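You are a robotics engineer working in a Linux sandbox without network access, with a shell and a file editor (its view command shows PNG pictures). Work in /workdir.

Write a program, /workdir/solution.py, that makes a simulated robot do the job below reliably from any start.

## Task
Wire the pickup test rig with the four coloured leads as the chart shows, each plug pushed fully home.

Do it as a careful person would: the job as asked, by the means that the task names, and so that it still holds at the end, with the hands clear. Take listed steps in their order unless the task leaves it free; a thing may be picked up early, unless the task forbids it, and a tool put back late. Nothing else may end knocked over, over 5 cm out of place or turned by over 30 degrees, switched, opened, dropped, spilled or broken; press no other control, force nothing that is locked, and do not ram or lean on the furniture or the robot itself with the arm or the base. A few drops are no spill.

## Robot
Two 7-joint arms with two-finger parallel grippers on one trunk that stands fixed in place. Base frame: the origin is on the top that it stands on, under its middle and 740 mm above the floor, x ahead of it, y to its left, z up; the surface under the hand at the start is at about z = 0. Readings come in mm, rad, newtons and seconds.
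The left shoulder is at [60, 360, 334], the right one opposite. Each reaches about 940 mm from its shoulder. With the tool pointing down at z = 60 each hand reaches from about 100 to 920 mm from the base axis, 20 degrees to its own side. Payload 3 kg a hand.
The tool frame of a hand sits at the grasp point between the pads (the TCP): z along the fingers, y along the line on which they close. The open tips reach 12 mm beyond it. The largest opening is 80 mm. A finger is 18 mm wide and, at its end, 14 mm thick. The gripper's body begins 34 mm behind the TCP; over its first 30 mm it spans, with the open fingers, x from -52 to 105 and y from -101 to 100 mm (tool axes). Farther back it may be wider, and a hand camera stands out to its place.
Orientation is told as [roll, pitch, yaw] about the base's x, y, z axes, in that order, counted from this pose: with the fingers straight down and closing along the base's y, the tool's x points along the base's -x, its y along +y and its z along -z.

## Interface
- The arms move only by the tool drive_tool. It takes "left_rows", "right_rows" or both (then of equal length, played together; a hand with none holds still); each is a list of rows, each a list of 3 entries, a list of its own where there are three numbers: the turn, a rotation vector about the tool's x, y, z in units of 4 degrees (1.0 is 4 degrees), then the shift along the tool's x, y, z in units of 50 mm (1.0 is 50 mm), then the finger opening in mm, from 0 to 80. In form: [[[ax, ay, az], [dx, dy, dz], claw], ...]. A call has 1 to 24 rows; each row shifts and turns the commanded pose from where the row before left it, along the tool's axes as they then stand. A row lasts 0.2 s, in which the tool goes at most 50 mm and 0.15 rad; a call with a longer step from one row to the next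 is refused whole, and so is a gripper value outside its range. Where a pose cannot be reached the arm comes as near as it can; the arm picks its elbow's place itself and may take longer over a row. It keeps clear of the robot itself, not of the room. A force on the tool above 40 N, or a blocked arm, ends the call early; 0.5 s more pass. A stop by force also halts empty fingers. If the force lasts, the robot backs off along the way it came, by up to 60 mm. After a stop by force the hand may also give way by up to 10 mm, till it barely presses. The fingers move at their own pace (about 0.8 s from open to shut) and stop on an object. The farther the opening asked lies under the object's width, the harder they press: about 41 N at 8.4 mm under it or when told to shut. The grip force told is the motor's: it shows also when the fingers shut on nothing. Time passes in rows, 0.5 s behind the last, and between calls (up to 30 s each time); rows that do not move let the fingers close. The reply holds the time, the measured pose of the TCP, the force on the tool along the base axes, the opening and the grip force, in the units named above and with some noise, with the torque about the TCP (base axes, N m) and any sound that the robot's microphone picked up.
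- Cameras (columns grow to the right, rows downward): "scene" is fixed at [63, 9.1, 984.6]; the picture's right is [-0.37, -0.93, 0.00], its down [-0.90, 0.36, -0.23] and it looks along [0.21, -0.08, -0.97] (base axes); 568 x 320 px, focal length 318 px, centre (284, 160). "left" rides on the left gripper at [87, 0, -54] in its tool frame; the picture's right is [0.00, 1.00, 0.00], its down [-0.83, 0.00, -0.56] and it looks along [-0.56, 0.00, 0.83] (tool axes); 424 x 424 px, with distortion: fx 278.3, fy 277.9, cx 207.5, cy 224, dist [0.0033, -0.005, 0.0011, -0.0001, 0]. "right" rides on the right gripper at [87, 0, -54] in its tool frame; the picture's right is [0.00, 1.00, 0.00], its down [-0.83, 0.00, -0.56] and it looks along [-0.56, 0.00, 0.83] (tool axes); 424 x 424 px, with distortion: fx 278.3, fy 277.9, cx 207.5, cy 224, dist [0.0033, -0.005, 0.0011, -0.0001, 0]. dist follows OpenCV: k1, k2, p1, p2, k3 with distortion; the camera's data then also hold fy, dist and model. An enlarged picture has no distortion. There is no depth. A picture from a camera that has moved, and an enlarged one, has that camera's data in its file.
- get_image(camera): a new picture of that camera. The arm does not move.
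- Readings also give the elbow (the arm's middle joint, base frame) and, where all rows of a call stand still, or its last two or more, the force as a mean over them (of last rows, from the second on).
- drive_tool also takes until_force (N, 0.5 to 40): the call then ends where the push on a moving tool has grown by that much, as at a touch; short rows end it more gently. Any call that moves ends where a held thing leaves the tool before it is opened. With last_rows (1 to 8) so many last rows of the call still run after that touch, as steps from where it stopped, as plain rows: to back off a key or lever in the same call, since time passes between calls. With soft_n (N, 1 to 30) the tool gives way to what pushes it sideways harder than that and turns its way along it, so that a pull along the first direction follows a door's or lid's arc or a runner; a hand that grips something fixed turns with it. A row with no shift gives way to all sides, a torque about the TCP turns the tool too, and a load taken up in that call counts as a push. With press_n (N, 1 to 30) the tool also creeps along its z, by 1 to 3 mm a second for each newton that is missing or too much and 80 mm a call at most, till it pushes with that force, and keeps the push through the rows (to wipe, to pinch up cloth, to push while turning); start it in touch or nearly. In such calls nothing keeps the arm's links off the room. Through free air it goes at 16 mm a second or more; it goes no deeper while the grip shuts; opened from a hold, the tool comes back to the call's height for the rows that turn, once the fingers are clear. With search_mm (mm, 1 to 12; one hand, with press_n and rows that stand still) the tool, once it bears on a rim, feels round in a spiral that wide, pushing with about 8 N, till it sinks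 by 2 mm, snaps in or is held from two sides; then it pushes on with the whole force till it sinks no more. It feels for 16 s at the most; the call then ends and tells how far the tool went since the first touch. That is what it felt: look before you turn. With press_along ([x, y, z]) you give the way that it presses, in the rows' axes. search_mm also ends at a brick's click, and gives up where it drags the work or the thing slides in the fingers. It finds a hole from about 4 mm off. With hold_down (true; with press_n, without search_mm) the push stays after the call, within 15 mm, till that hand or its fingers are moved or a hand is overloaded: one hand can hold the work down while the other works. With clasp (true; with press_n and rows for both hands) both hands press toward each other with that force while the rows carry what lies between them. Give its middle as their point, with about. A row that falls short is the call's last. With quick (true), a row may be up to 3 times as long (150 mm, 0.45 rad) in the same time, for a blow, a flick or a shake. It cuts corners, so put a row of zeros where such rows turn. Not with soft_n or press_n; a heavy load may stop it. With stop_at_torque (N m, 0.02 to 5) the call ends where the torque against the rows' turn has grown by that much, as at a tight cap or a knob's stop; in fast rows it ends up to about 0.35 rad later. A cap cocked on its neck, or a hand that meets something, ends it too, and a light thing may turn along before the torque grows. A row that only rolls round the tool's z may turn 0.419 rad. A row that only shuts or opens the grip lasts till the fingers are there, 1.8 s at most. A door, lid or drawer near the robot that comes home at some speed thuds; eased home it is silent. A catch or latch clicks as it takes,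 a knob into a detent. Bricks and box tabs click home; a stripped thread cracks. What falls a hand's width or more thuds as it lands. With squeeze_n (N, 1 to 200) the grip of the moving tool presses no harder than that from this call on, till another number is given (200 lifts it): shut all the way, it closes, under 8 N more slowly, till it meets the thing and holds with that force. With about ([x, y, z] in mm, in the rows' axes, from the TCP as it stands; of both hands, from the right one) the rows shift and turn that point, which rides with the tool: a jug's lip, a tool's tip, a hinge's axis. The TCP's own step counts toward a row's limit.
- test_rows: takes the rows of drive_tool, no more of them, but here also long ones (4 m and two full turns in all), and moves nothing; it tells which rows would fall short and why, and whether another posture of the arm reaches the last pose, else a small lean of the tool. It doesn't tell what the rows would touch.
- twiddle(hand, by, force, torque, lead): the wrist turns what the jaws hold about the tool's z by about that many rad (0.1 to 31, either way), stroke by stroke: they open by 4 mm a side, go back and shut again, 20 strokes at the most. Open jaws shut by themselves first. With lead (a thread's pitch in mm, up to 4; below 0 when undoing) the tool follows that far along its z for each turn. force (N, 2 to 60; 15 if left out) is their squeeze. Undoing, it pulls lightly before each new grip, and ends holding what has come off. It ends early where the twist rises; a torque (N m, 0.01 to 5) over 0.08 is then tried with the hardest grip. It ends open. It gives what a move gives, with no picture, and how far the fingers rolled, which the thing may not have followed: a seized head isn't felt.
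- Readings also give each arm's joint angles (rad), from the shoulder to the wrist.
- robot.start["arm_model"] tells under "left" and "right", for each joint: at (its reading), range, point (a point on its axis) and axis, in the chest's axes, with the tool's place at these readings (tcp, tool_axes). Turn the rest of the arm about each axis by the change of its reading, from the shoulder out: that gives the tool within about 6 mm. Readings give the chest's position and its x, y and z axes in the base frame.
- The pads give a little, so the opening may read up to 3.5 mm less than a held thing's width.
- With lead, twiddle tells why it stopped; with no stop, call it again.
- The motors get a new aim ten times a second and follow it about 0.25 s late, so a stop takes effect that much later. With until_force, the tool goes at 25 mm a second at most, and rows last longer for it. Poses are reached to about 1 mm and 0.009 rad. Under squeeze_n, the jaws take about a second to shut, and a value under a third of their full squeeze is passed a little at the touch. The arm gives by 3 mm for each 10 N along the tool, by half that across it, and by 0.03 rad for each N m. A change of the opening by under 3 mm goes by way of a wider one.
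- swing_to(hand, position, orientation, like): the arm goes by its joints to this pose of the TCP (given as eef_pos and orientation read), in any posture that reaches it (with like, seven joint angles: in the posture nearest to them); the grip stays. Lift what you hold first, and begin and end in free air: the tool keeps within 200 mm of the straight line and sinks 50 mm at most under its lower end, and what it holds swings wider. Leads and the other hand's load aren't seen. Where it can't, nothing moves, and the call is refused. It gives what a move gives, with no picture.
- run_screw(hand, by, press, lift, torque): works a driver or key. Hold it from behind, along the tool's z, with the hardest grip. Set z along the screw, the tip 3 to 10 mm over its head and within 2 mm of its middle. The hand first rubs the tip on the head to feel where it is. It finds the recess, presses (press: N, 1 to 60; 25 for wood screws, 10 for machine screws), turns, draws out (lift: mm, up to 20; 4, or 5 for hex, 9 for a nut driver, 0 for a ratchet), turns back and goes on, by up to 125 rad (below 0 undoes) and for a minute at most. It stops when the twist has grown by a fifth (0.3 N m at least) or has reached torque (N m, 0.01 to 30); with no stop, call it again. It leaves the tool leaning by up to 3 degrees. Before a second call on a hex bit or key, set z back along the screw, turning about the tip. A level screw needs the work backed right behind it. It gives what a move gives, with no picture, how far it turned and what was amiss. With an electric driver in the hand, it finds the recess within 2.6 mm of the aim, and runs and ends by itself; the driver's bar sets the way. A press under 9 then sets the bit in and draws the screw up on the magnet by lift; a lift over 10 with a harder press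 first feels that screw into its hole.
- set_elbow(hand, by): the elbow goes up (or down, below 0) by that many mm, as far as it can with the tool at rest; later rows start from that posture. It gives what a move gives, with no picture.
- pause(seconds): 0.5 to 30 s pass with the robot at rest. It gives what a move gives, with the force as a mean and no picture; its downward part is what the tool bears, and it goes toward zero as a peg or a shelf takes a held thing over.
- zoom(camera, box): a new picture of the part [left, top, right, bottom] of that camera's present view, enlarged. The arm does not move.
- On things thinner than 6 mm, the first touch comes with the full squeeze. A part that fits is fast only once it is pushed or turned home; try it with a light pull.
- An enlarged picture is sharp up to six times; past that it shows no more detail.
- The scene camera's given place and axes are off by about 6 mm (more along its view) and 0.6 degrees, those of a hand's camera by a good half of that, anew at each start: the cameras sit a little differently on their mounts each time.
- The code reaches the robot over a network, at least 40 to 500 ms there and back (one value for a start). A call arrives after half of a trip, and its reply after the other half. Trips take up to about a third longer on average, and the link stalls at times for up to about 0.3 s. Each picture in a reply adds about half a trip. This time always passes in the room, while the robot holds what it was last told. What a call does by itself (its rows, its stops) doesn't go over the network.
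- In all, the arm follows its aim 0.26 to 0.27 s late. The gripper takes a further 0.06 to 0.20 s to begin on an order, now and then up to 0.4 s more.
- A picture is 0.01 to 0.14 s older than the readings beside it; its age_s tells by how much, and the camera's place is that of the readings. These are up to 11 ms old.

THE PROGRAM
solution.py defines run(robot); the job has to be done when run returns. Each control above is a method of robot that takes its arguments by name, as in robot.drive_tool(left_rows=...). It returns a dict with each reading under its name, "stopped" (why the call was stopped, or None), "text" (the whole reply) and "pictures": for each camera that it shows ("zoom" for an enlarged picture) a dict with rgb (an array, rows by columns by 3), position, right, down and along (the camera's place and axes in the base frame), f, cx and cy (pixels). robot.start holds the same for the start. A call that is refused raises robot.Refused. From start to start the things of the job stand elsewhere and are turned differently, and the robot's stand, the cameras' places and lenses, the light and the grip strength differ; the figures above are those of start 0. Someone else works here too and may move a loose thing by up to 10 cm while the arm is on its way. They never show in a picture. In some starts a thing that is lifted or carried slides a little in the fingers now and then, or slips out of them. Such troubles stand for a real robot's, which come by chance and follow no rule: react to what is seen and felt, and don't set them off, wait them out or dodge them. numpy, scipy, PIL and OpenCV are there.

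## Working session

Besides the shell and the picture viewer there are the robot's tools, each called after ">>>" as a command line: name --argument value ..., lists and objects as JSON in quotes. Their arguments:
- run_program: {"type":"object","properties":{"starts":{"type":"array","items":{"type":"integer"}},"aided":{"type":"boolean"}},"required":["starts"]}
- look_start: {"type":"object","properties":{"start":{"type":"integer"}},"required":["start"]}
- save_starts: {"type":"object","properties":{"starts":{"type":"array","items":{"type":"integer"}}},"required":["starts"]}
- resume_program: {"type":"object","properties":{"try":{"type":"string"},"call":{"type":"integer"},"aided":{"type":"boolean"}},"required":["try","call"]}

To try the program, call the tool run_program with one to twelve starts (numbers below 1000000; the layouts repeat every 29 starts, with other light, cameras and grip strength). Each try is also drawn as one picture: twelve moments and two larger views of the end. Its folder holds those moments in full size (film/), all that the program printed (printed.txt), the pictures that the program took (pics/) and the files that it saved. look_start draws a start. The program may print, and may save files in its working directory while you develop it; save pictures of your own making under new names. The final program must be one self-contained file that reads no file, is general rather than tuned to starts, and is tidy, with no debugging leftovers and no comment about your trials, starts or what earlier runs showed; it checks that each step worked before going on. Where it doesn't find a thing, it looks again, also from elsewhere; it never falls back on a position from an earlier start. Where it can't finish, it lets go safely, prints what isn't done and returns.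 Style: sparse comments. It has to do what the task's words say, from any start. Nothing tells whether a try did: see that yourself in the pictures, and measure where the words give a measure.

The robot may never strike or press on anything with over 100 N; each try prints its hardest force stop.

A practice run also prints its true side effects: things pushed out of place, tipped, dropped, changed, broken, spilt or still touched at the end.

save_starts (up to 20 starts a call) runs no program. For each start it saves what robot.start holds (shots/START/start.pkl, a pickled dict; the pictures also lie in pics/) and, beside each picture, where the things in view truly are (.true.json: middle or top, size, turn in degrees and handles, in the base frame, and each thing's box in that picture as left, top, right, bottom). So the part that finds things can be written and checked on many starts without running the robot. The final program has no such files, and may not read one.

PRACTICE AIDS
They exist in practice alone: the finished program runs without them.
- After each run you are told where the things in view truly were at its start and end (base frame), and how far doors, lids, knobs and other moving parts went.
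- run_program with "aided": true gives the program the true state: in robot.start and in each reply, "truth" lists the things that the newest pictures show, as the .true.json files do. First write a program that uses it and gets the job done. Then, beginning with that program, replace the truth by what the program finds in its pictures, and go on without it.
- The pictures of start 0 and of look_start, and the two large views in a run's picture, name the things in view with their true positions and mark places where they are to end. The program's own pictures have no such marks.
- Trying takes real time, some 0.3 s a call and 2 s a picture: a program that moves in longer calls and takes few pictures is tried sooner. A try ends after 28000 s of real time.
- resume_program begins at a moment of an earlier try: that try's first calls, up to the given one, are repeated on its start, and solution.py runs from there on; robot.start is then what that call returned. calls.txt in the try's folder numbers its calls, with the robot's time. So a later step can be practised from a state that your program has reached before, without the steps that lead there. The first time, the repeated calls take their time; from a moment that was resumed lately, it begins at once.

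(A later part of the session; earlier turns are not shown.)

View /workdir/runs/063_start3019/film.png

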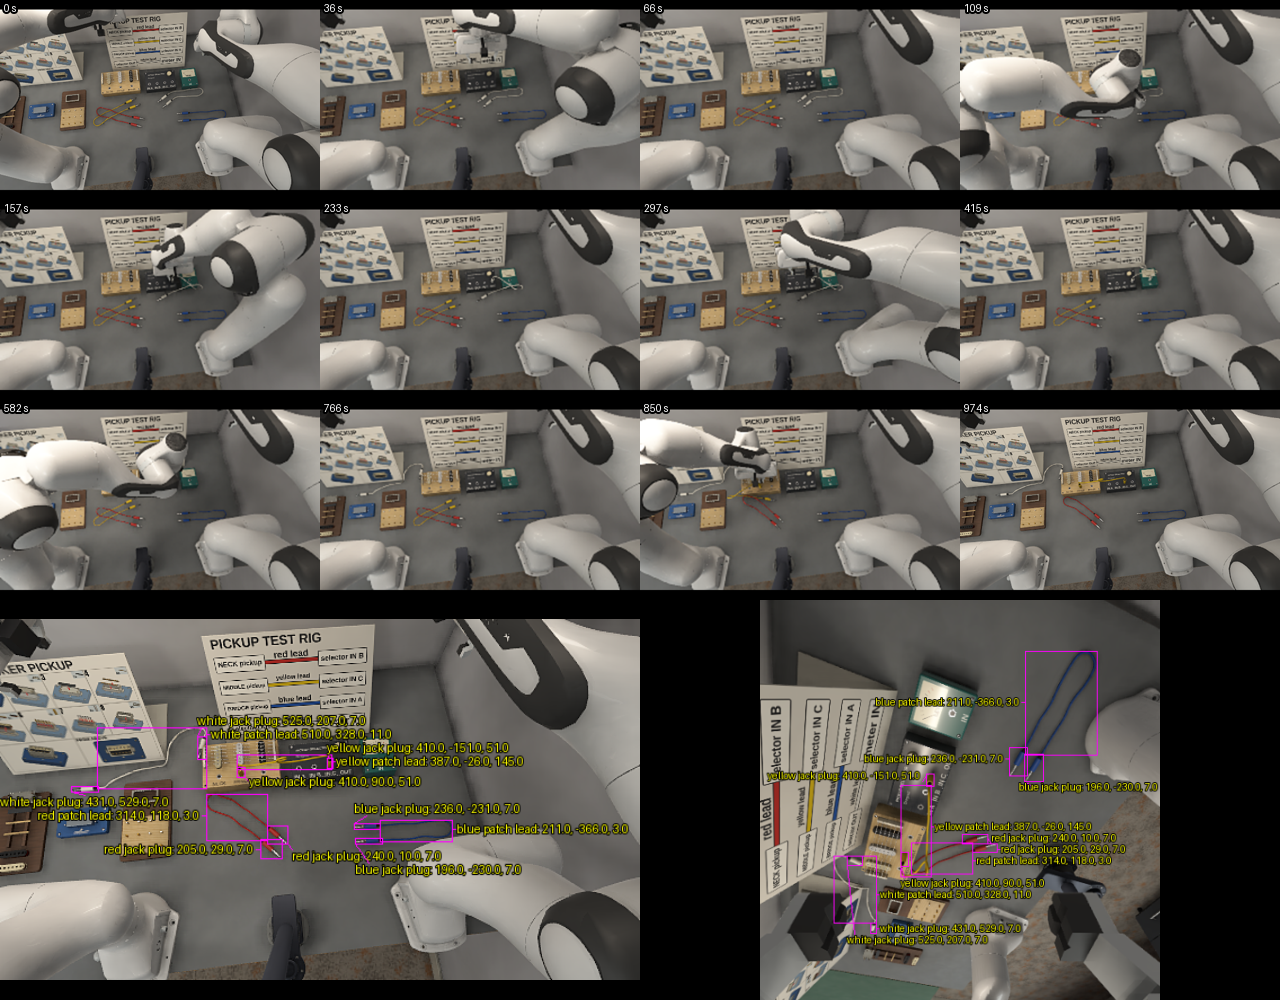

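```bash
cd /workdir && L=runs/063_start3019/log.txt; sed -n 345,429p $L | sed 's/ q \[[^]]*\]//' | grep -v " look " | cut -c1-200; cd runs; for r in 063_* 058_*; do echo $r $(grep -c "> reseat" $r/log.txt) $(grep "height .*\[5[0-9]" $r/log.txt | awk '$6!="None"{t=$7; gsub(/[\[\]]/,"",t); if ($6>0.5 || t>51) printf "%s/%s ", $6, t}'); done
```

```text
198 386.5 > insert [right <white [-6.1  0.  17.6] [-0.391  0.     0.921] 0.90> 7]
199 389.4      . r 0 swing err [ 0.5 -0.1 -0. ] [ 409.9 -290.   212.6] F [-1.   0.7 -0.1] g 13.4
200 390.8      . r 0 swing err [-0.3 -0.5  0.3] [ 409.1 -290.4  137.9] F [-0.3  0.7  0.4] g 13.4
200 390.8 > plug_in [right <white [-6.1  0.  17.6] [-0.391  0.     0.921] 0.90> 7]
201 392.0      . r 0 swing err [ 0.6  0.1 -0.2] [ 410.  -289.8  103.4] F [-0.6  0.5  0.4] g 13.4
202 394.0      . r 5 {'until_force': 5} [ 410.9 -290.3   85.5] F [2.4 0.8 2.2] g 13.4
202 394.0 > push_home [right <white [-6.1  0.  17.6] [-0.391  0.     0.921] 0.90> 7 False]
203 397.7      . r 14 {'press_n': 18, 'soft_n': 1} [ 411.5 -290.5   66. ] F [ 0.4 -1.3 17.1] g 13.4 heard: snap
204 399.7      . r 1  [ 411.5 -290.6   66.3] F [0.  0.3 1.6] g 20.3
204 399.7 > withdraw [right 7]
205 400.9      . r 0 swing err [-0.   0.  -0.4] [ 425.6 -291.5   97.9] F [ 0.3 -0.4  0.2] g 20.3
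206 403.4      . r 5 {'until_force': 4} [ 430.1 -250.6   98.9] F [ 0.4 -0.6  0.2] g 20.1
207 408.7      . r 10 {'until_force': 5} [ 405.7 -251.3  206.5] F [ 0.2 -0.1  0. ] g 20.4
207 408.7 < withdraw True
208 412.6      . r 0 swing err [-0.2  0.5  0.2] [ 419.8 -329.5  500.2] F [-0.1  0.2  0.2] g 20.4
209 414.5      . r 1  [ 419.5 -330.5  500.1] F [ 0.2 -0.2  0.2] g 79.8
209 414.5 > inspect []
211 414.5    height white -193 None [51.0]
211 414.5 > look_at_socket [6]
212 419.8      . r 0 swing err [0.2 0.1 0.3] [ 336.5 -196.5  258.6] F [-0.8  0.   0.1] g 79.8
213 419.8    height white -193 0.2 [51.0]
214 424.6      . r 0 swing err [-0.3 -0.1 -0.3] [ 419.7 -330.1  499.7] F [ 0.3 -0.2  0.3] g 79.8
214 424.6 < look_at_socket 0.2
216 424.6    height white -290 8.3 [51.0]
216 424.6 > look_at_socket [7]
217 429.5      . r 0 swing err [ 0.6 -0.  -0.2] [ 336.1 -293.6  258.1] F [ 0.1  0.4 -0.3] g 79.8
218 429.5    height white -290 1.7 [51.0]
219 433.9      . r 0 swing err [-0.1  0.1 -0.4] [ 419.9 -329.9  499.6] F [ 0.1 -0.3  0.4] g 79.8
219 433.9 < look_at_socket 1.7
219 433.9    seated [6, 7] {7: np.float64(1.7495516699418956)}
219 433.9 > reseat [7]
220 438.8      . l 0 swing err [-0.  -0.5  0.4] [ 421.8 -290.4  216.6] F [-0.5  0.5  0. ] g 79.6
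221 440.5      . l 1  [ 422.  -290.3  216.7] F [-0.2 -0.9 -1.1] g 23.8
222 441.9      . l 0 swing err [ 0.3 -0.3  1.2] [ 422.1 -290.2  107.4] F [-0.2 -3.1  2.7] g 24.5
223 444.4      . l 7 {'until_force': 8} [ 407.4 -289.8   73.1] F [-0.3  0.2  0.4] g 23.8
224 445.6      . l 1  [ 407.5 -289.8   73.3] F [0.5 0.1 0.2] g 12.9
224 445.6 > push_home [left <white [-7.   0.  16.6] [-0.391  0.     0.921] 0.00> 7]
225 449.4      . l 14 {'press_n': 18, 'soft_n': 1} [ 407.8 -290.    73.1] F [ 0.  -0.3 18.1] g 12.9
226 451.3      . l 1  [ 407.8 -290.    73. ] F [-0.4 -0.7 -0.2] g 20.0
227 452.4      . l 0 swing err [ 0.2 -0.1 -0.4] [ 408.4 -289.9   78.6] F [ 0.3 -0.8 -1.5] g 20.0
228 453.7      . l 1  [ 408.4 -290.1   78.6] F [0.8 0.3 0. ] g 12.7
229 457.4      . l 14 {'press_n': 18, 'soft_n': 1} [ 408.6 -290.    78.4] F [-1.  -0.4 18.1] g 12.7
230 459.2      . l 1  [ 408.7 -290.1   78.1] F [ 0.5  1.  -1.4] g 19.3
231 460.3      . l 0 swing err [ 0.6 -0.3 -0.7] [ 408.8 -290.1   78.3] F [ 0.3  0.5 -0.5] g 19.3
232 461.6      . l 1  [ 408.  -289.4   78.7] F [1.  0.6 0.1] g 12.6
233 465.3      . l 14 {'press_n': 18, 'soft_n': 1} [ 408.4 -289.8   78.5] F [-0.1 -0.4 16.7] g 12.6
234 467.2      . l 1  [ 408.3 -289.9   78.4] F [ 0.6 -1.4 -0.4] g 20.0
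234 467.2 > withdraw [left 7]
235 468.4      . l 0 swing err [-0.7  1.2 -5.3] [ 421.3 -288.8  105.3] F [-1.3  1.5 -9.6] g 19.3
236 473.3      . l 9 {'until_force': 5} [ 395.9 -290.5  206.4] F [ 1.2  0.  -0.2] g 19.6 heard: pop
236 473.3 < withdraw False
237 476.7      . l 0 swing err [ 106.6 -240.9  -59.7] [526.6  89.1 440.3] F [ 0.4 -0.2  2.3] g 19.6 heard: pop stopped (left hand): the force on the tool passed its limit at 48 N (the readings are fro
238 479.3      . l 4 {'until_force': 8} [527.1 113.5 466.3] F [ 0.  -0.9  0. ] g 19.6 heard: thud, thud
239 481.9      . l 0 swing err [0.1 0.5 0.1] [420.1 330.5 500.1] F [-0.4  0.5 -0.4] g 19.6
240 483.6      . l 1  [420.3 330.2 500. ] F [ 1.   0.6 -0.7] g 79.8
240 483.6 > inspect []
242 483.6    height white -193 None []
242 483.6 > look_at_socket [6]
243 488.9      . r 0 swing err [-0.1 -0.1  0.4] [ 336.2 -196.7  258.7] F [-0.2  0.1  0.3] g 79.8
244 488.9    height white -193 None []
245 493.2      . r 0 swing err [ 0.3 -0.4  0.4] [ 425.5 -264.2  258.7] F [0.1 0.3 0.3] g 79.8
246 493.2    height white -193 None []
247 495.9      . r 0 swing err [-0.2  0.2 -0.2] [ 419.8 -329.8  499.8] F [0.5 0.1 0.5] g 79.8
249 495.9    height white -290 None []
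249 495.9 > look_at_socket [7]
250 500.9      . r 0 swing err [-0.1 -0.3  0.1] [ 335.4 -293.9  258.4] F [-0.2  0.1  0.3] g 79.8
251 500.9    height white -290 None []
252 505.1      . r 0 swing err [ 0.1 -0.4 -0.2] [ 424.6 -361.1  258.1] F [0.6 0.4 0.3] g 79.8
253 505.1    height white -290 None []
254 507.7      . r 0 swing err [-0.1 -0.2 -0.1] [ 419.9 -330.2  499.9] F [-0.1  0.5  0.4] g 79.8
254 507.7    seated [] {}
063_start1065 0 -1.0/51.0 -1.3/51.0 -0.6/51.0 -0.8/51.0 -0.8/51.0 -0.3/51.0 0.0/51.0 -0.3/51.0 -0.7/51.0 -1.0/51.0 -0.5/51.0 -0.8/51.0 -0.9/51.0 -1.5/51.0 -1.0/51.0 -0.6/51.0 -0.9/51.0 -2.3/51.0 -1.8/51.0 -1.7/51.0 -0.1/51.0 -0.4/51.0 -0.0/51.0 -0.6/51.0 -0.5/51.0 -0.2/51.0 -0.8/51.0 -1.4/51.0 -1.1/51.0 -1.9/51.0 -1.8/51.0 -1.5/51.0 -1.5/51.0 0.4/51.0 0.1/51.0 0.2/51.0 0.2/51.0 -0.6/51.0 -0.1/51.0 -0.0/51.0 0.0/51.0
063_start3003 0 -0.5/51.0 -1.2/51.0 -0.7/51.0 -1.4/51.0 1.7/51.0 -0.3/51.0 -0.5/51.0 -0.9/51.0 2.0/51.0 -0.7/51.0 -0.2/51.0 -0.7/51.0 0.5/51.0 -1.0/51.0 0.3/51.0 -0.7/51.0 1.7/51.0 -0.7/51.0 -0.6/51.0 3.2/51.0 -1.5/51.0 0.3/51.0 -1.4/51.0 1.1/51.0 -0.3/51.0 1.0/51.0 -1.3/51.0 1.7/51.0 -0.8/51.0 -0.5/51.0 -1.7/51.0 1.1/51.0 -1.0/51.0 0.7/51.0 0.9/51.0 -0.3/51.0 -0.8/51.0 0.0/51.0 0.6/51.0 2.1/51.0 -1.0/51.0 2.0/51.0 -1.0/51.0 1.9/51.0 -0.3/51.0 2.4/51.0 -1.3/51.0 -1.5/51.0 -0.7/51.0 -2.1/51.0 2.1/51.0 -0.8/51.0 2.0/51.0 -1.8/51.0 2.3/51.0 -1.3/51.0 -0.1/51.0 0.2/51.0 -0.3/51.0 0.8/51.0 0.6/51.0
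063_start3004 0 -1.7/51.0 -2.5/51.0 -3.2/51.0 -0.8/51.0 -2.2/51.0 -2.9/51.0 -2.0/51.0 -2.5/51.0 -3.4/51.0 -0.3/51.0 -2.7/51.0 -3.4/51.0 -1.0/51.0 -2.5/51.0 -2.8/51.0 -3.2/51.0 -1.2/51.0 -1.3/51.0 -3.8/51.0 -1.3/51.0 -3.9/51.0 -0.5/51.0 -2.0/51.0 -1.6/51.0 -1.8/51.0 -1.7/51.0 -2.4/51.0 -1.0/51.0 -0.8/51.0 -0.3/51.0 -1.8/51.0 -0.8/51.0 -2.0/51.0 -3.2/51.0 0.0/51.0 -0.5/51.0 -0.4/51.0 -0.3/51.0 -0.8/51.0 -1.0/51.0 -0.7/51.0 -1.4/51.0
063_start3005 0 -2.3/51.0 -2.3/51.0 -3.5/51.0 -1.4/51.0 -2.8/51.0 -3.7/51.0 -1.9/51.0 -2.5/51.0 -3.5/51.0 -1.9/51.0 -1.8/51.0 -2.7/51.0 -2.7/51.0 -2.6/51.0 -1.8/51.0 -2.7/51.0 -2.8/51.0 -2.4/51.0 -2.8/51.0 -1.8/51.0 -3.0/51.0 -2.6/51.0 -2.7/51.0 -2.3/51.0 -3.1/51.0 -2.8/51.0 -3.7/51.0 -1.3/51.0 -1.7/51.0 -1.3/51.0 -2.0/51.0 -2.6/51.0 -2.3/51.0 -3.0/51.0 -2.8/51.0 -2.9/51.0 -2.8/51.0 -2.6/51.0 -2.9/51.0 -2.8/51.0 -2.3/51.0 -3.5/51.0
063_start3006 0 0.3/51.0 0.5/51.0 0.3/51.0 -1.2/51.0 -0.8/51.0 -1.0/51.0 -1.2/51.0 -0.0/51.0 -0.2/51.0 -1.2/51.0 -0.3/51.0 -0.0/51.0 0.0/51.0 -2.7/51.0 -2.8/51.0 -0.6/51.0 -0.0/51.0 -0.2/51.0 -1.6/51.0 -2.2/51.0 -1.5/51.0 -0.8/51.0 -0.5/51.0 -0.7/51.0 -1.3/51.0 -1.7/51.0 -1.3/51.0 -0.6/51.0 -0.8/51.0 -0.0/51.0 -0.2/51.0 -1.3/51.0 -1.9/51.0 -1.8/51.0 -1.3/51.0 -0.6/51.0 -1.1/51.0 -0.3/51.0 -0.7/51.0
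063_start3019 1 0.0/51.0 7.7/51.0 0.8/51.0 7.7/51.0 0.0/51.0 8.5/51.0 0.5/51.0 0.2/51.0 8.3/51.0 1.7/51.0 -4.4/51.0 -4.7/51.0 7.4/51.0 -0.5/51.0
063_start3020 0 -4.5/51.0 -4.3/51.0 -4.7/51.0 -0.7/51.0 -4.5/51.0 -5.2/51.0 -0.2/51.0 -4.5/51.0 -5.2/51.0 -0.2/51.0 -4.1/51.0 -4.3/51.0 -5.0/51.0 -1.8/51.0 -1.4/51.0 -3.8/51.0 -3.5/51.0 -4.5/51.0 -0.6/51.0 -0.2/51.0 -1.3/51.0 -3.8/51.0 -4.0/51.0 -5.2/51.0 -2.1/51.0 -0.4/51.0 -1.6/51.0 -2.5/51.0 -3.3/51.0 -3.5/51.0 -4.0/51.0 -2.3/51.0 -0.9/51.0 -1.8/51.0 -1.6/51.0 -2.8/51.0 -3.1/51.0 -3.3/51.0 -4.0/51.0
063_start3024 0 -2.5/51.0 -2.0/51.0 -1.8/51.0 -2.0/51.0 -0.2/51.0 -1.8/51.0 -2.2/51.0 -1.4/51.0 -2.1/51.0 -1.3/51.0 -2.0/51.0 -0.6/51.0 -0.9/51.0 -2.1/51.0 -1.0/51.0 -1.7/51.0 -0.3/51.0 -1.2/51.0 -0.8/51.0 -2.1/51.0 -2.0/51.0 -2.7/51.0 -0.6/51.0 -0.9/51.0 -0.3/51.0 -1.1/51.0 -2.1/51.0 -1.5/51.0 -2.0/51.0 -0.6/51.0 -0.7/51.0 -0.3/51.0 -0.1/51.0 -2.4/51.0 -2.3/51.0 -2.3/51.0 -3.0/51.0
063_start3025 0 -2.0/51.0 -2.3/51.0 -2.7/51.0 0.3/51.0 -1.0/51.0 -1.5/51.0 -0.7/51.0 -1.8/51.0 -1.5/51.0 -2.0/51.0 -1.7/51.0 -0.2/51.0 -2.5/51.0 -0.8/51.0 -1.5/51.0 -0.1/51.0 -0.2/51.0 0.3/51.0 0.8/51.0 -1.8/51.0 -2.5/51.0 0.2/51.0 0.1/51.0 0.5/51.0 1.0/51.0 -0.8/51.0 -1.8/51.0 0.7/51.0 -2.0/51.0 -0.3/51.0 -0.4/51.0 -0.0/51.0 -0.3/51.0 -0.2/51.0 -1.8/51.0 -1.3/51.0 -1.7/51.0
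063_start3027 1 -2.0/51.0 -2.5/51.0 -2.3/51.0 -2.0/51.0 -2.0/51.0 -1.3/51.0 -2.0/51.0 -2.2/51.0 -2.5/51.0 -3.5/51.0 -1.7/51.0 -1.3/51.0 -2.0/51.0 -1.9/51.0 -2.3/51.0 -2.0/51.0 -2.7/51.0 -2.1/51.0 -2.2/51.0 -2.3/51.0 -2.0/51.0 -2.7/51.0 -2.6/51.0 -2.2/51.0 -2.8/51.0 -2.6/51.0 -2.8/51.0 -3.0/51.0 -1.6/51.0 -1.4/51.0 -1.3/51.0 -2.5/51.0 -2.8/51.0 -2.8/51.0 1.9/51.0 -2.3/51.0 -1.7/51.0 -1.8/51.0 -1.8/51.0 -3.1/51.0 -3.6/51.0 -3.3/51.0 -4.0/51.0
063_start3029 3 2.2/51.0 -2.0/51.0 2.0/51.0 -2.5/51.0 1.8/51.0 -1.0/51.0 -0.7/51.0 1.0/51.0 0.8/51.0 -2.4/51.0 2.2/51.0 -1.8/51.0 2.0/51.0 -2.2/51.0 -1.7/51.0 1.9/51.0 -1.3/51.0 2.7/51.0 -1.3/51.0 2.3/51.0 -1.3/51.0 -2.3/51.0 -1.9/51.0 0.9/51.0 1.5/51.0 -1.5/51.0 1.3/51.0 -1.2/51.0 -2.3/51.0 -2.4/51.0 -2.8/51.0 0.9/51.0 1.5/51.0 -2.5/51.0 1.0/51.0 -1.0/51.0 -2.1/51.0 -1.7/51.0 -2.3/51.0 0.9/51.0 0.9/51.0 1.2/51.0 -0.8/51.0 1.0/51.0 -1.0/51.0 -2.1/51.0 -1.7/51.0 -2.3/51.0 0.4/51.0 0.7/51.0 1.0/51.0 0.8/51.0 -1.8/51.0 -1.4/51.0 -1.1/51.0 0.6/51.0 1.2/51.0 -1.8/51.0 1.5/51.0 -1.3/51.0 1.3/51.0 -0.5/51.0 -1.3/51.0 -1.2/51.0 -1.3/51.0 0.6/51.0 0.9/51.0 1.5/51.0 -2.0/51.0 1.0/51.0 -1.8/51.0 -1.1/51.0 -0.7/51.0 4.7/52.0 1.5/52.0 -1.1/51.0 1.4/51.0 -1.2/51.0 1.9/51.0 -3.0/51.0 2.5/51.0 4.7/51.0 1.5/51.0 -1.0/51.0 -1.6/51.0 -1.4/51.0 -2.8/51.0 -1.6/51.0 1.1/51.0 -1.3/51.0 1.4/51.0 -1.8/51.0 2.2/51.0 8.0/51.0 1.5/51.0 -0.5/51.0 -1.8/51.0 -2.7/51.0 -2.5/51.0 1.0/51.0 -1.0/51.0 0.6/51.0 1.2/51.0 -1.5/51.0 2.2/51.0 4.0/51.0 1.0/51.0 -1.2/51.0 -2.1/51.0 -1.7/51.0 -2.0/51.0 -1.6/51.0 0.6/51.0 1.2/51.0 -2.5/51.0 1.2/51.0 -2.3/51.0 1.3/51.0 -1.3/51.0
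063_start3031 0 -2.0/51.0 -2.2/51.0 -1.0/51.0 -1.5/51.0 -2.7/51.0 -1.3/51.0 -2.0/51.0 -4.2/51.0 -0.5/51.0 -1.0/51.0 -4.2/51.0 -1.0/51.0 -1.7/51.0 -2.4/51.0 -1.0/51.0 -1.5/51.0 -1.7/51.0 -2.1/51.0 -1.5/51.0 -2.2/51.0 -2.6/51.0 -2.4/51.0 -1.3/51.0 -0.5/51.0 -1.2/51.0 -3.3/51.0 -3.2/51.0 -3.0/51.0 -1.1/51.0 -0.3/51.0 -1.2/51.0 -1.6/51.0 -1.4/51.0 -1.1/51.0 -1.6/51.0 -1.8/51.0 -1.3/51.0 -2.0/51.0 -2.1/51.0 -1.9/51.0 -1.8/51.0 -2.1/51.0 -2.1/51.0 -2.3/51.0 -1.8/51.0 -2.5/51.0
058_start2006 0 -3.5/51.0 -2.3/51.0 -3.2/51.0 -2.9/51.0 -3.0/51.0 -3.7/51.0 -2.2/51.0 -3.3/51.0 -4.2/51.0 -2.2/51.0 -4.1/51.0 -3.3/51.0 -4.5/51.0 -3.3/51.0 -4.4/51.0 -3.1/51.0 -2.3/51.0 -3.5/51.0 -2.6/51.0 -3.7/51.0 -1.8/51.0 -3.1/51.0 -2.5/51.0 -3.2/51.0 -3.6/51.0 -3.7/51.0 -3.1/51.0 -2.1/51.0 -1.8/51.0 -1.5/51.0 -2.2/51.0 -2.1/51.0 -2.2/51.0 -1.8/51.0 -2.9/51.0 -2.8/51.0 -2.3/51.0 -3.0/51.0 -2.6/51.0 -2.4/51.0 -2.8/51.0 -2.1/51.0 -3.1/51.0 -3.1/51.0 -2.5/51.0 -3.5/51.0
058_start2007 0 -1.7/51.0 0.0/51.0 -0.4/51.0 -3.3/51.0 -0.5/51.0 -0.7/51.0 -3.5/51.0 -0.2/51.0 -0.4/51.0 -2.3/51.0 -0.0/51.0 -2.4/51.0 0.6/51.0 -2.7/51.0 -2.5/51.0 0.2/51.0 1.8/51.0 -3.0/51.0 0.6/51.0 -3.2/51.0 -2.5/51.0 -1.8/51.0 -1.2/51.0 -1.4/51.0 -3.7/51.0 -3.3/51.0 -0.6/51.0 -0.0/51.0 0.0/51.0 -0.2/51.0 -2.9/51.0 -2.8/51.0 -3.3/51.0 -1.3/51.0 -0.8/51.0 -0.5/51.0 -1.2/51.0 -2.9/51.0 -2.8/51.0 -3.3/51.0 -0.6/51.0 -0.0/51.0 0.0/51.0 -0.4/51.0 -1.7/51.0 -1.3/51.0 -2.1/51.0 -0.9/51.0 -0.5/51.0 -0.5/51.0 -0.9/51.0 -2.7/51.0 -2.3/51.0 -2.7/51.0 -0.6/51.0 -1.3/51.0 -0.5/51.0 -0.5/51.0 -0.7/51.0
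058_start2008 0 -0.2/51.0 -0.7/51.0 -1.8/51.0 -2.0/51.0 -1.7/51.0 -0.5/51.0 -0.5/51.0 -1.2/51.0 -0.8/51.0 -0.3/51.0 -0.5/51.0 -0.6/51.0 -0.4/51.0 -1.1/51.0 -0.5/51.0 -0.7/51.0 -1.3/51.0 -1.2/51.0 -0.5/51.0 -1.6/51.0 -1.5/51.0 -1.7/51.0 -1.1/51.0 -2.4/51.0 -0.8/51.0 -0.7/51.0 -2.3/51.0 -2.0/51.0 -2.5/51.0 -1.1/51.0 -1.4/51.0 -0.5/51.0 -0.5/51.0 -0.7/51.0 -1.1/51.0 -0.8/51.0 -1.2/51.0
058_start2018 0 0.0/51.0 -0.5/51.0 -0.7/51.0 -2.0/51.0 -1.5/51.0 -1.9/51.0 -1.5/51.0 -0.5/51.0 -0.7/51.0 -1.3/51.0 -1.0/51.0 -1.2/51.0 -2.0/51.0 -1.5/51.0 -4.1/51.0 -1.4/51.0 -1.9/51.0 -1.5/51.0 -0.8/51.0 -2.9/51.0 -0.7/51.0 -0.5/51.0 -1.3/51.0 -0.8/51.0 -1.2/51.0 -0.7/51.0 -0.9/51.0 1.0/51.0 0.0/51.0 -1.0/51.0 -0.6/51.0 -0.3/51.0 -0.0/51.0 -0.2/51.0 0.1/51.0 -1.2/51.0 -1.3/51.0 -1.2/51.0 -1.9/51.0 -1.6/51.0 -1.5/51.0 -1.5/51.0 -1.7/51.0
058_start2022 2 6.0/51.0 -0.8/51.0 1.3/51.0 -0.0/51.0 6.7/51.0 -0.5/51.0 7.2/51.0 0.2/51.0 7.0/51.0 0.7/51.0 6.7/51.0 -0.0/51.0 0.9/51.0 6.0/51.0 -0.0/51.0 1.2/51.0 -2.0/51.0 6.0/51.0 -0.5/51.0 0.4/51.0 7.2/51.0 0.5/51.0 0.7/51.0 7.0/51.0 -0.3/51.0 8.0/51.0 0.2/51.0 0.2/51.0 0.1/51.0 7.5/51.0 -0.5/51.0 8.5/51.0 0.7/51.0 1.2/51.0 -1.2/51.0 1.1/51.0 -2.5/51.0 6.2/51.0 -0.3/51.0 6.8/51.0 0.7/51.0 0.4/51.0 0.6/51.0 5.4/51.0 -0.5/51.0 6.2/51.0 0.2/51.0 6.5/51.0 0.2/51.0 1.4/51.0 1.0/51.0 1.1/51.0 -1.7/51.0 1.5/51.0 -0.8/51.0 7.9/51.0 -1.3/51.0 7.7/51.0 0.5/51.0 8.3/51.0 1.0/51.0 0.9/51.0 0.6/51.0 1.5/51.0 -0.5/51.0 6.9/51.0 -1.0/51.0 7.0/51.0 -0.3/51.0 6.8/51.0 0.2/51.0 0.2/51.0 -0.4/51.0 0.2/51.0 7.9/51.0 -0.8/51.0 6.7/51.0 -1.0/51.0 6.7/51.0 -0.8/51.0 7.3/51.0 1.2/51.0 1.7/51.0 1.1/51.0 -2.5/51.0 1.4/51.0 -1.0/51.0 7.4/51.0 -1.3/51.0 1.2/51.0 -1.0/51.0 6.2/51.0 -0.5/51.0 6.5/51.0 1.5/51.0 1.2/51.0 0.8/51.0 1.2/51.0 -0.7/51.0 1.4/51.0 -1.3/51.0 6.6/51.0 -1.3/51.0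 6.4/51.0 -1.5/51.0 6.7/51.0 0.2/51.0 6.8/51.0 1.7/51.0
058_start2027 0 -0.9/51.0 -1.7/51.0 0.0/51.0 -0.9/51.0 0.3/51.0 -0.9/51.0 -1.3/51.0 0.3/51.0 -0.7/51.0 -0.8/51.0 -1.5/51.0 -2.6/51.0 -1.7/51.0 -0.4/51.0 -0.0/51.0 -2.5/51.0 -2.4/51.0 -2.4/51.0 -0.4/51.0 -0.0/51.0 -2.6/51.0 -1.8/51.0 -1.0/51.0 -2.2/51.0 0.1/51.0 0.5/51.0 0.4/51.0 -0.1/51.0 -1.0/51.0 -0.2/51.0 -1.2/51.0 -1.2/51.0 -0.5/51.0 -1.2/51.0 -0.6/51.0 -1.1/51.0 -1.5/51.0 -0.7/51.0 -1.7/51.0
058_start2035 3 -0.5/51.0 -1.5/51.0 0.2/51.0 0.2/51.0 1.2/51.0 0.0/51.0 5.5/56.0 5.0/56.0 0.2/51.0 -0.7/51.0 -1.4/51.0 -0.5/51.0 -1.7/51.0 -1.2/51.0 0.2/51.0 -0.7/51.0 -1.9/51.0 -1.1/51.0 -0.3/51.0 -1.2/51.0 -1.6/51.0 -1.4/51.0 -0.1/51.0 0.7/51.0 -0.2/51.0 -1.8/51.0 1.3/51.0 -0.5/51.0 -0.5/51.0 1.0/51.0 -1.3/51.0 -0.5/51.0 -2.0/51.0 -2.1/51.0 3.1/51.0 -0.5/51.0 -0.5/51.0 0.9/51.0 0.5/51.0 -0.2/51.0 -1.6/51.0 2.8/51.0 -0.8/51.0 -1.1/51.0 0.2/51.0 0.5/51.0 -0.5/51.0 -1.0/51.0 5.8/51.0 -0.8/51.0 2.7/55.0 3.8/55.0 -1.3/51.0 -0.3/51.0 -0.9/51.0 0.5/51.0 -1.6/51.0 -1.4/51.0 -0.7/51.0 0.1/51.0 -0.6/51.0 0.5/51.0 -0.5/51.0 -0.5/51.0 -1.3/51.0 -1.3/51.0 -1.6/51.0 0.1/51.0 -1.1/51.0 -0.3/51.0 -1.0/51.0
058_start2037 0 -2.5/51.0 -3.2/51.0 -2.3/51.0 -2.5/51.0 -1.2/51.0 -3.0/51.0 -3.0/51.0 -0.9/51.0 -2.3/51.0 -2.0/51.0 -2.5/51.0 -2.6/51.0 -2.7/51.0 -1.6/51.0 -1.3/51.0 -1.7/51.0 -1.8/51.0 -1.4/51.0 -0.7/51.0 -2.1/51.0 -2.3/51.0 -2.5/51.0 -2.6/51.0 -2.2/51.0 -2.5/51.0 -2.7/51.0 -2.6/51.0 -2.5/51.0 -3.0/51.0 -2.6/51.0 -2.4/51.0 -1.5/51.0 -2.6/51.0 -2.0/51.0 -2.6/51.0 -2.5/51.0 -3.0/51.0
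058_start2047 0 -3.7/51.0 -3.7/51.0 -4.9/51.0 -2.0/51.0 -3.2/51.0 -3.9/51.0 -1.8/51.0 -3.2/51.0 -4.2/51.0 -3.0/51.0 -3.8/51.0 -4.5/51.0 -4.7/51.0 -2.4/51.0 -2.3/51.0 -3.0/51.0 -2.0/51.0 -3.7/51.0 -3.2/51.0 -2.3/51.0 -4.6/51.0 -3.4/51.0 -4.0/51.0 -4.9/51.0 -2.2/51.0 -4.2/51.0 -1.5/51.0 -4.3/51.0 -2.2/51.0 -4.0/51.0 -4.9/51.0 -2.7/51.0 -3.0/51.0 -2.2/51.0 -3.4/51.0 -3.3/51.0 -2.9/51.0 -3.0/51.0 -3.9/51.0
058_start2056 4 -2.4/51.0 -1.5/51.0 -2.4/51.0 -2.2/51.0 -3.2/51.0 -1.0/51.0 -2.2/51.0 -3.2/51.0 -0.3/51.0 -1.5/51.0 -2.4/51.0 -1.8/51.0 1.0/55.0 1.7/55.0 -1.8/51.0 -3.2/51.0 -1.5/51.0 2.0/55.0 1.7/55.0 -2.0/51.0 -2.4/51.0 -1.3/51.0 2.7/55.0 2.0/55.0 -1.1/51.0 -1.4/51.0 -1.0/51.0 -2.2/51.0 -3.4/51.0 -2.3/51.0 -2.0/51.0 -3.4/51.0 -0.3/51.0 -2.0/51.0 -3.4/51.0 -0.0/51.0 -0.7/51.0 -1.7/51.0 -1.0/51.0 -2.7/51.0 -3.4/51.0 -1.3/51.0 -2.7/51.0 -3.4/51.0 -0.5/51.0 -2.5/51.0 -3.2/51.0 -1.5/51.0 -2.2/51.0 -3.2/51.0 -1.9/51.0 -1.5/51.0 -1.7/51.0 -2.4/51.0 -0.7/51.0 -0.5/51.0 -0.1/51.0 -2.2/51.0 -3.2/51.0 -1.7/51.0 -0.8/51.0 -0.3/51.0 -2.6/51.0 -2.5/51.0 -3.4/51.0 -0.7/51.0 -0.5/51.0 -1.9/51.0 -0.8/51.0 -2.3/51.0 -1.0/51.0 -1.7/51.0 -0.9/51.0 -1.0/51.0 -2.2/51.0 -2.3/51.0 -1.9/51.0 -2.3/51.0 -0.8/51.0 -1.1/51.0 -2.4/51.0 -1.4/51.0 -1.3/51.0 -1.9/51.0 -2.8/51.0 -1.6/51.0 -2.5/51.0 -1.6/51.0 -2.4/51.0
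058_start2066 0 -1.7/51.0 -0.2/51.0 -1.2/51.0 0.2/51.0 -0.7/51.0 -0.9/51.0 0.5/51.0 -0.5/51.0 -1.7/51.0 -1.3/51.0 -0.5/51.0 -1.5/51.0 -1.1/51.0 -1.7/51.0 -1.6/51.0 -0.5/51.0 -1.2/51.0 -1.1/51.0 -0.9/51.0 0.8/51.0 -1.6/51.0 -1.0/51.0 -1.9/51.0 -1.1/51.0 -1.2/51.0 -0.8/51.0 -0.5/51.0 -0.8/51.0 -0.3/51.0 -1.5/51.0 -1.8/51.0 -1.4/51.0 -1.3/51.0 -1.8/51.0 -1.5/51.0 -1.3/51.0 -1.0/51.0 -1.4/51.0
058_start2076 0 -1.0/51.0 0.8/51.0 0.6/51.0 -1.3/51.0 0.3/51.0 0.3/51.0 -2.3/51.0 -0.7/51.0 -0.9/51.0 -1.3/51.0 -0.5/51.0 1.3/51.0 -1.5/51.0 -0.2/51.0 -1.9/51.0 -2.3/51.0 -0.8/51.0 0.8/51.0 -0.2/51.0 3.6/51.0 1.0/51.0 -2.8/51.0 0.2/51.0 1.0/51.0 0.5/51.0 0.6/51.0 -0.2/51.0 -3.5/51.0 -1.4/51.0 -0.3/51.0 0.7/51.0 -0.2/51.0 -1.2/51.0 -0.7/51.0 -2.5/51.0 -1.9/51.0 -1.6/51.0 -1.1/51.0 -1.0/51.0 -0.5/51.0 -0.9/51.0
```

```bash
cd /workdir && cmp solution.py runs/060_start1075/solution.py && cmp solution.py final_060.py && echo "identical to the file tried on 1064-1075"; python3 -m py_compile solution.py && wc -l solution.py; grep -n -E "open\(|pickle|truth|DBG|imwrite|imread" solution.py | head; grep -c "#" solution.py; tail -n1 runs/060_start10*/printed.txt | grep -c "All plugs are home"
```

```text
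identical to the file tried on 1064-1075
1700 solution.py
10
12
```

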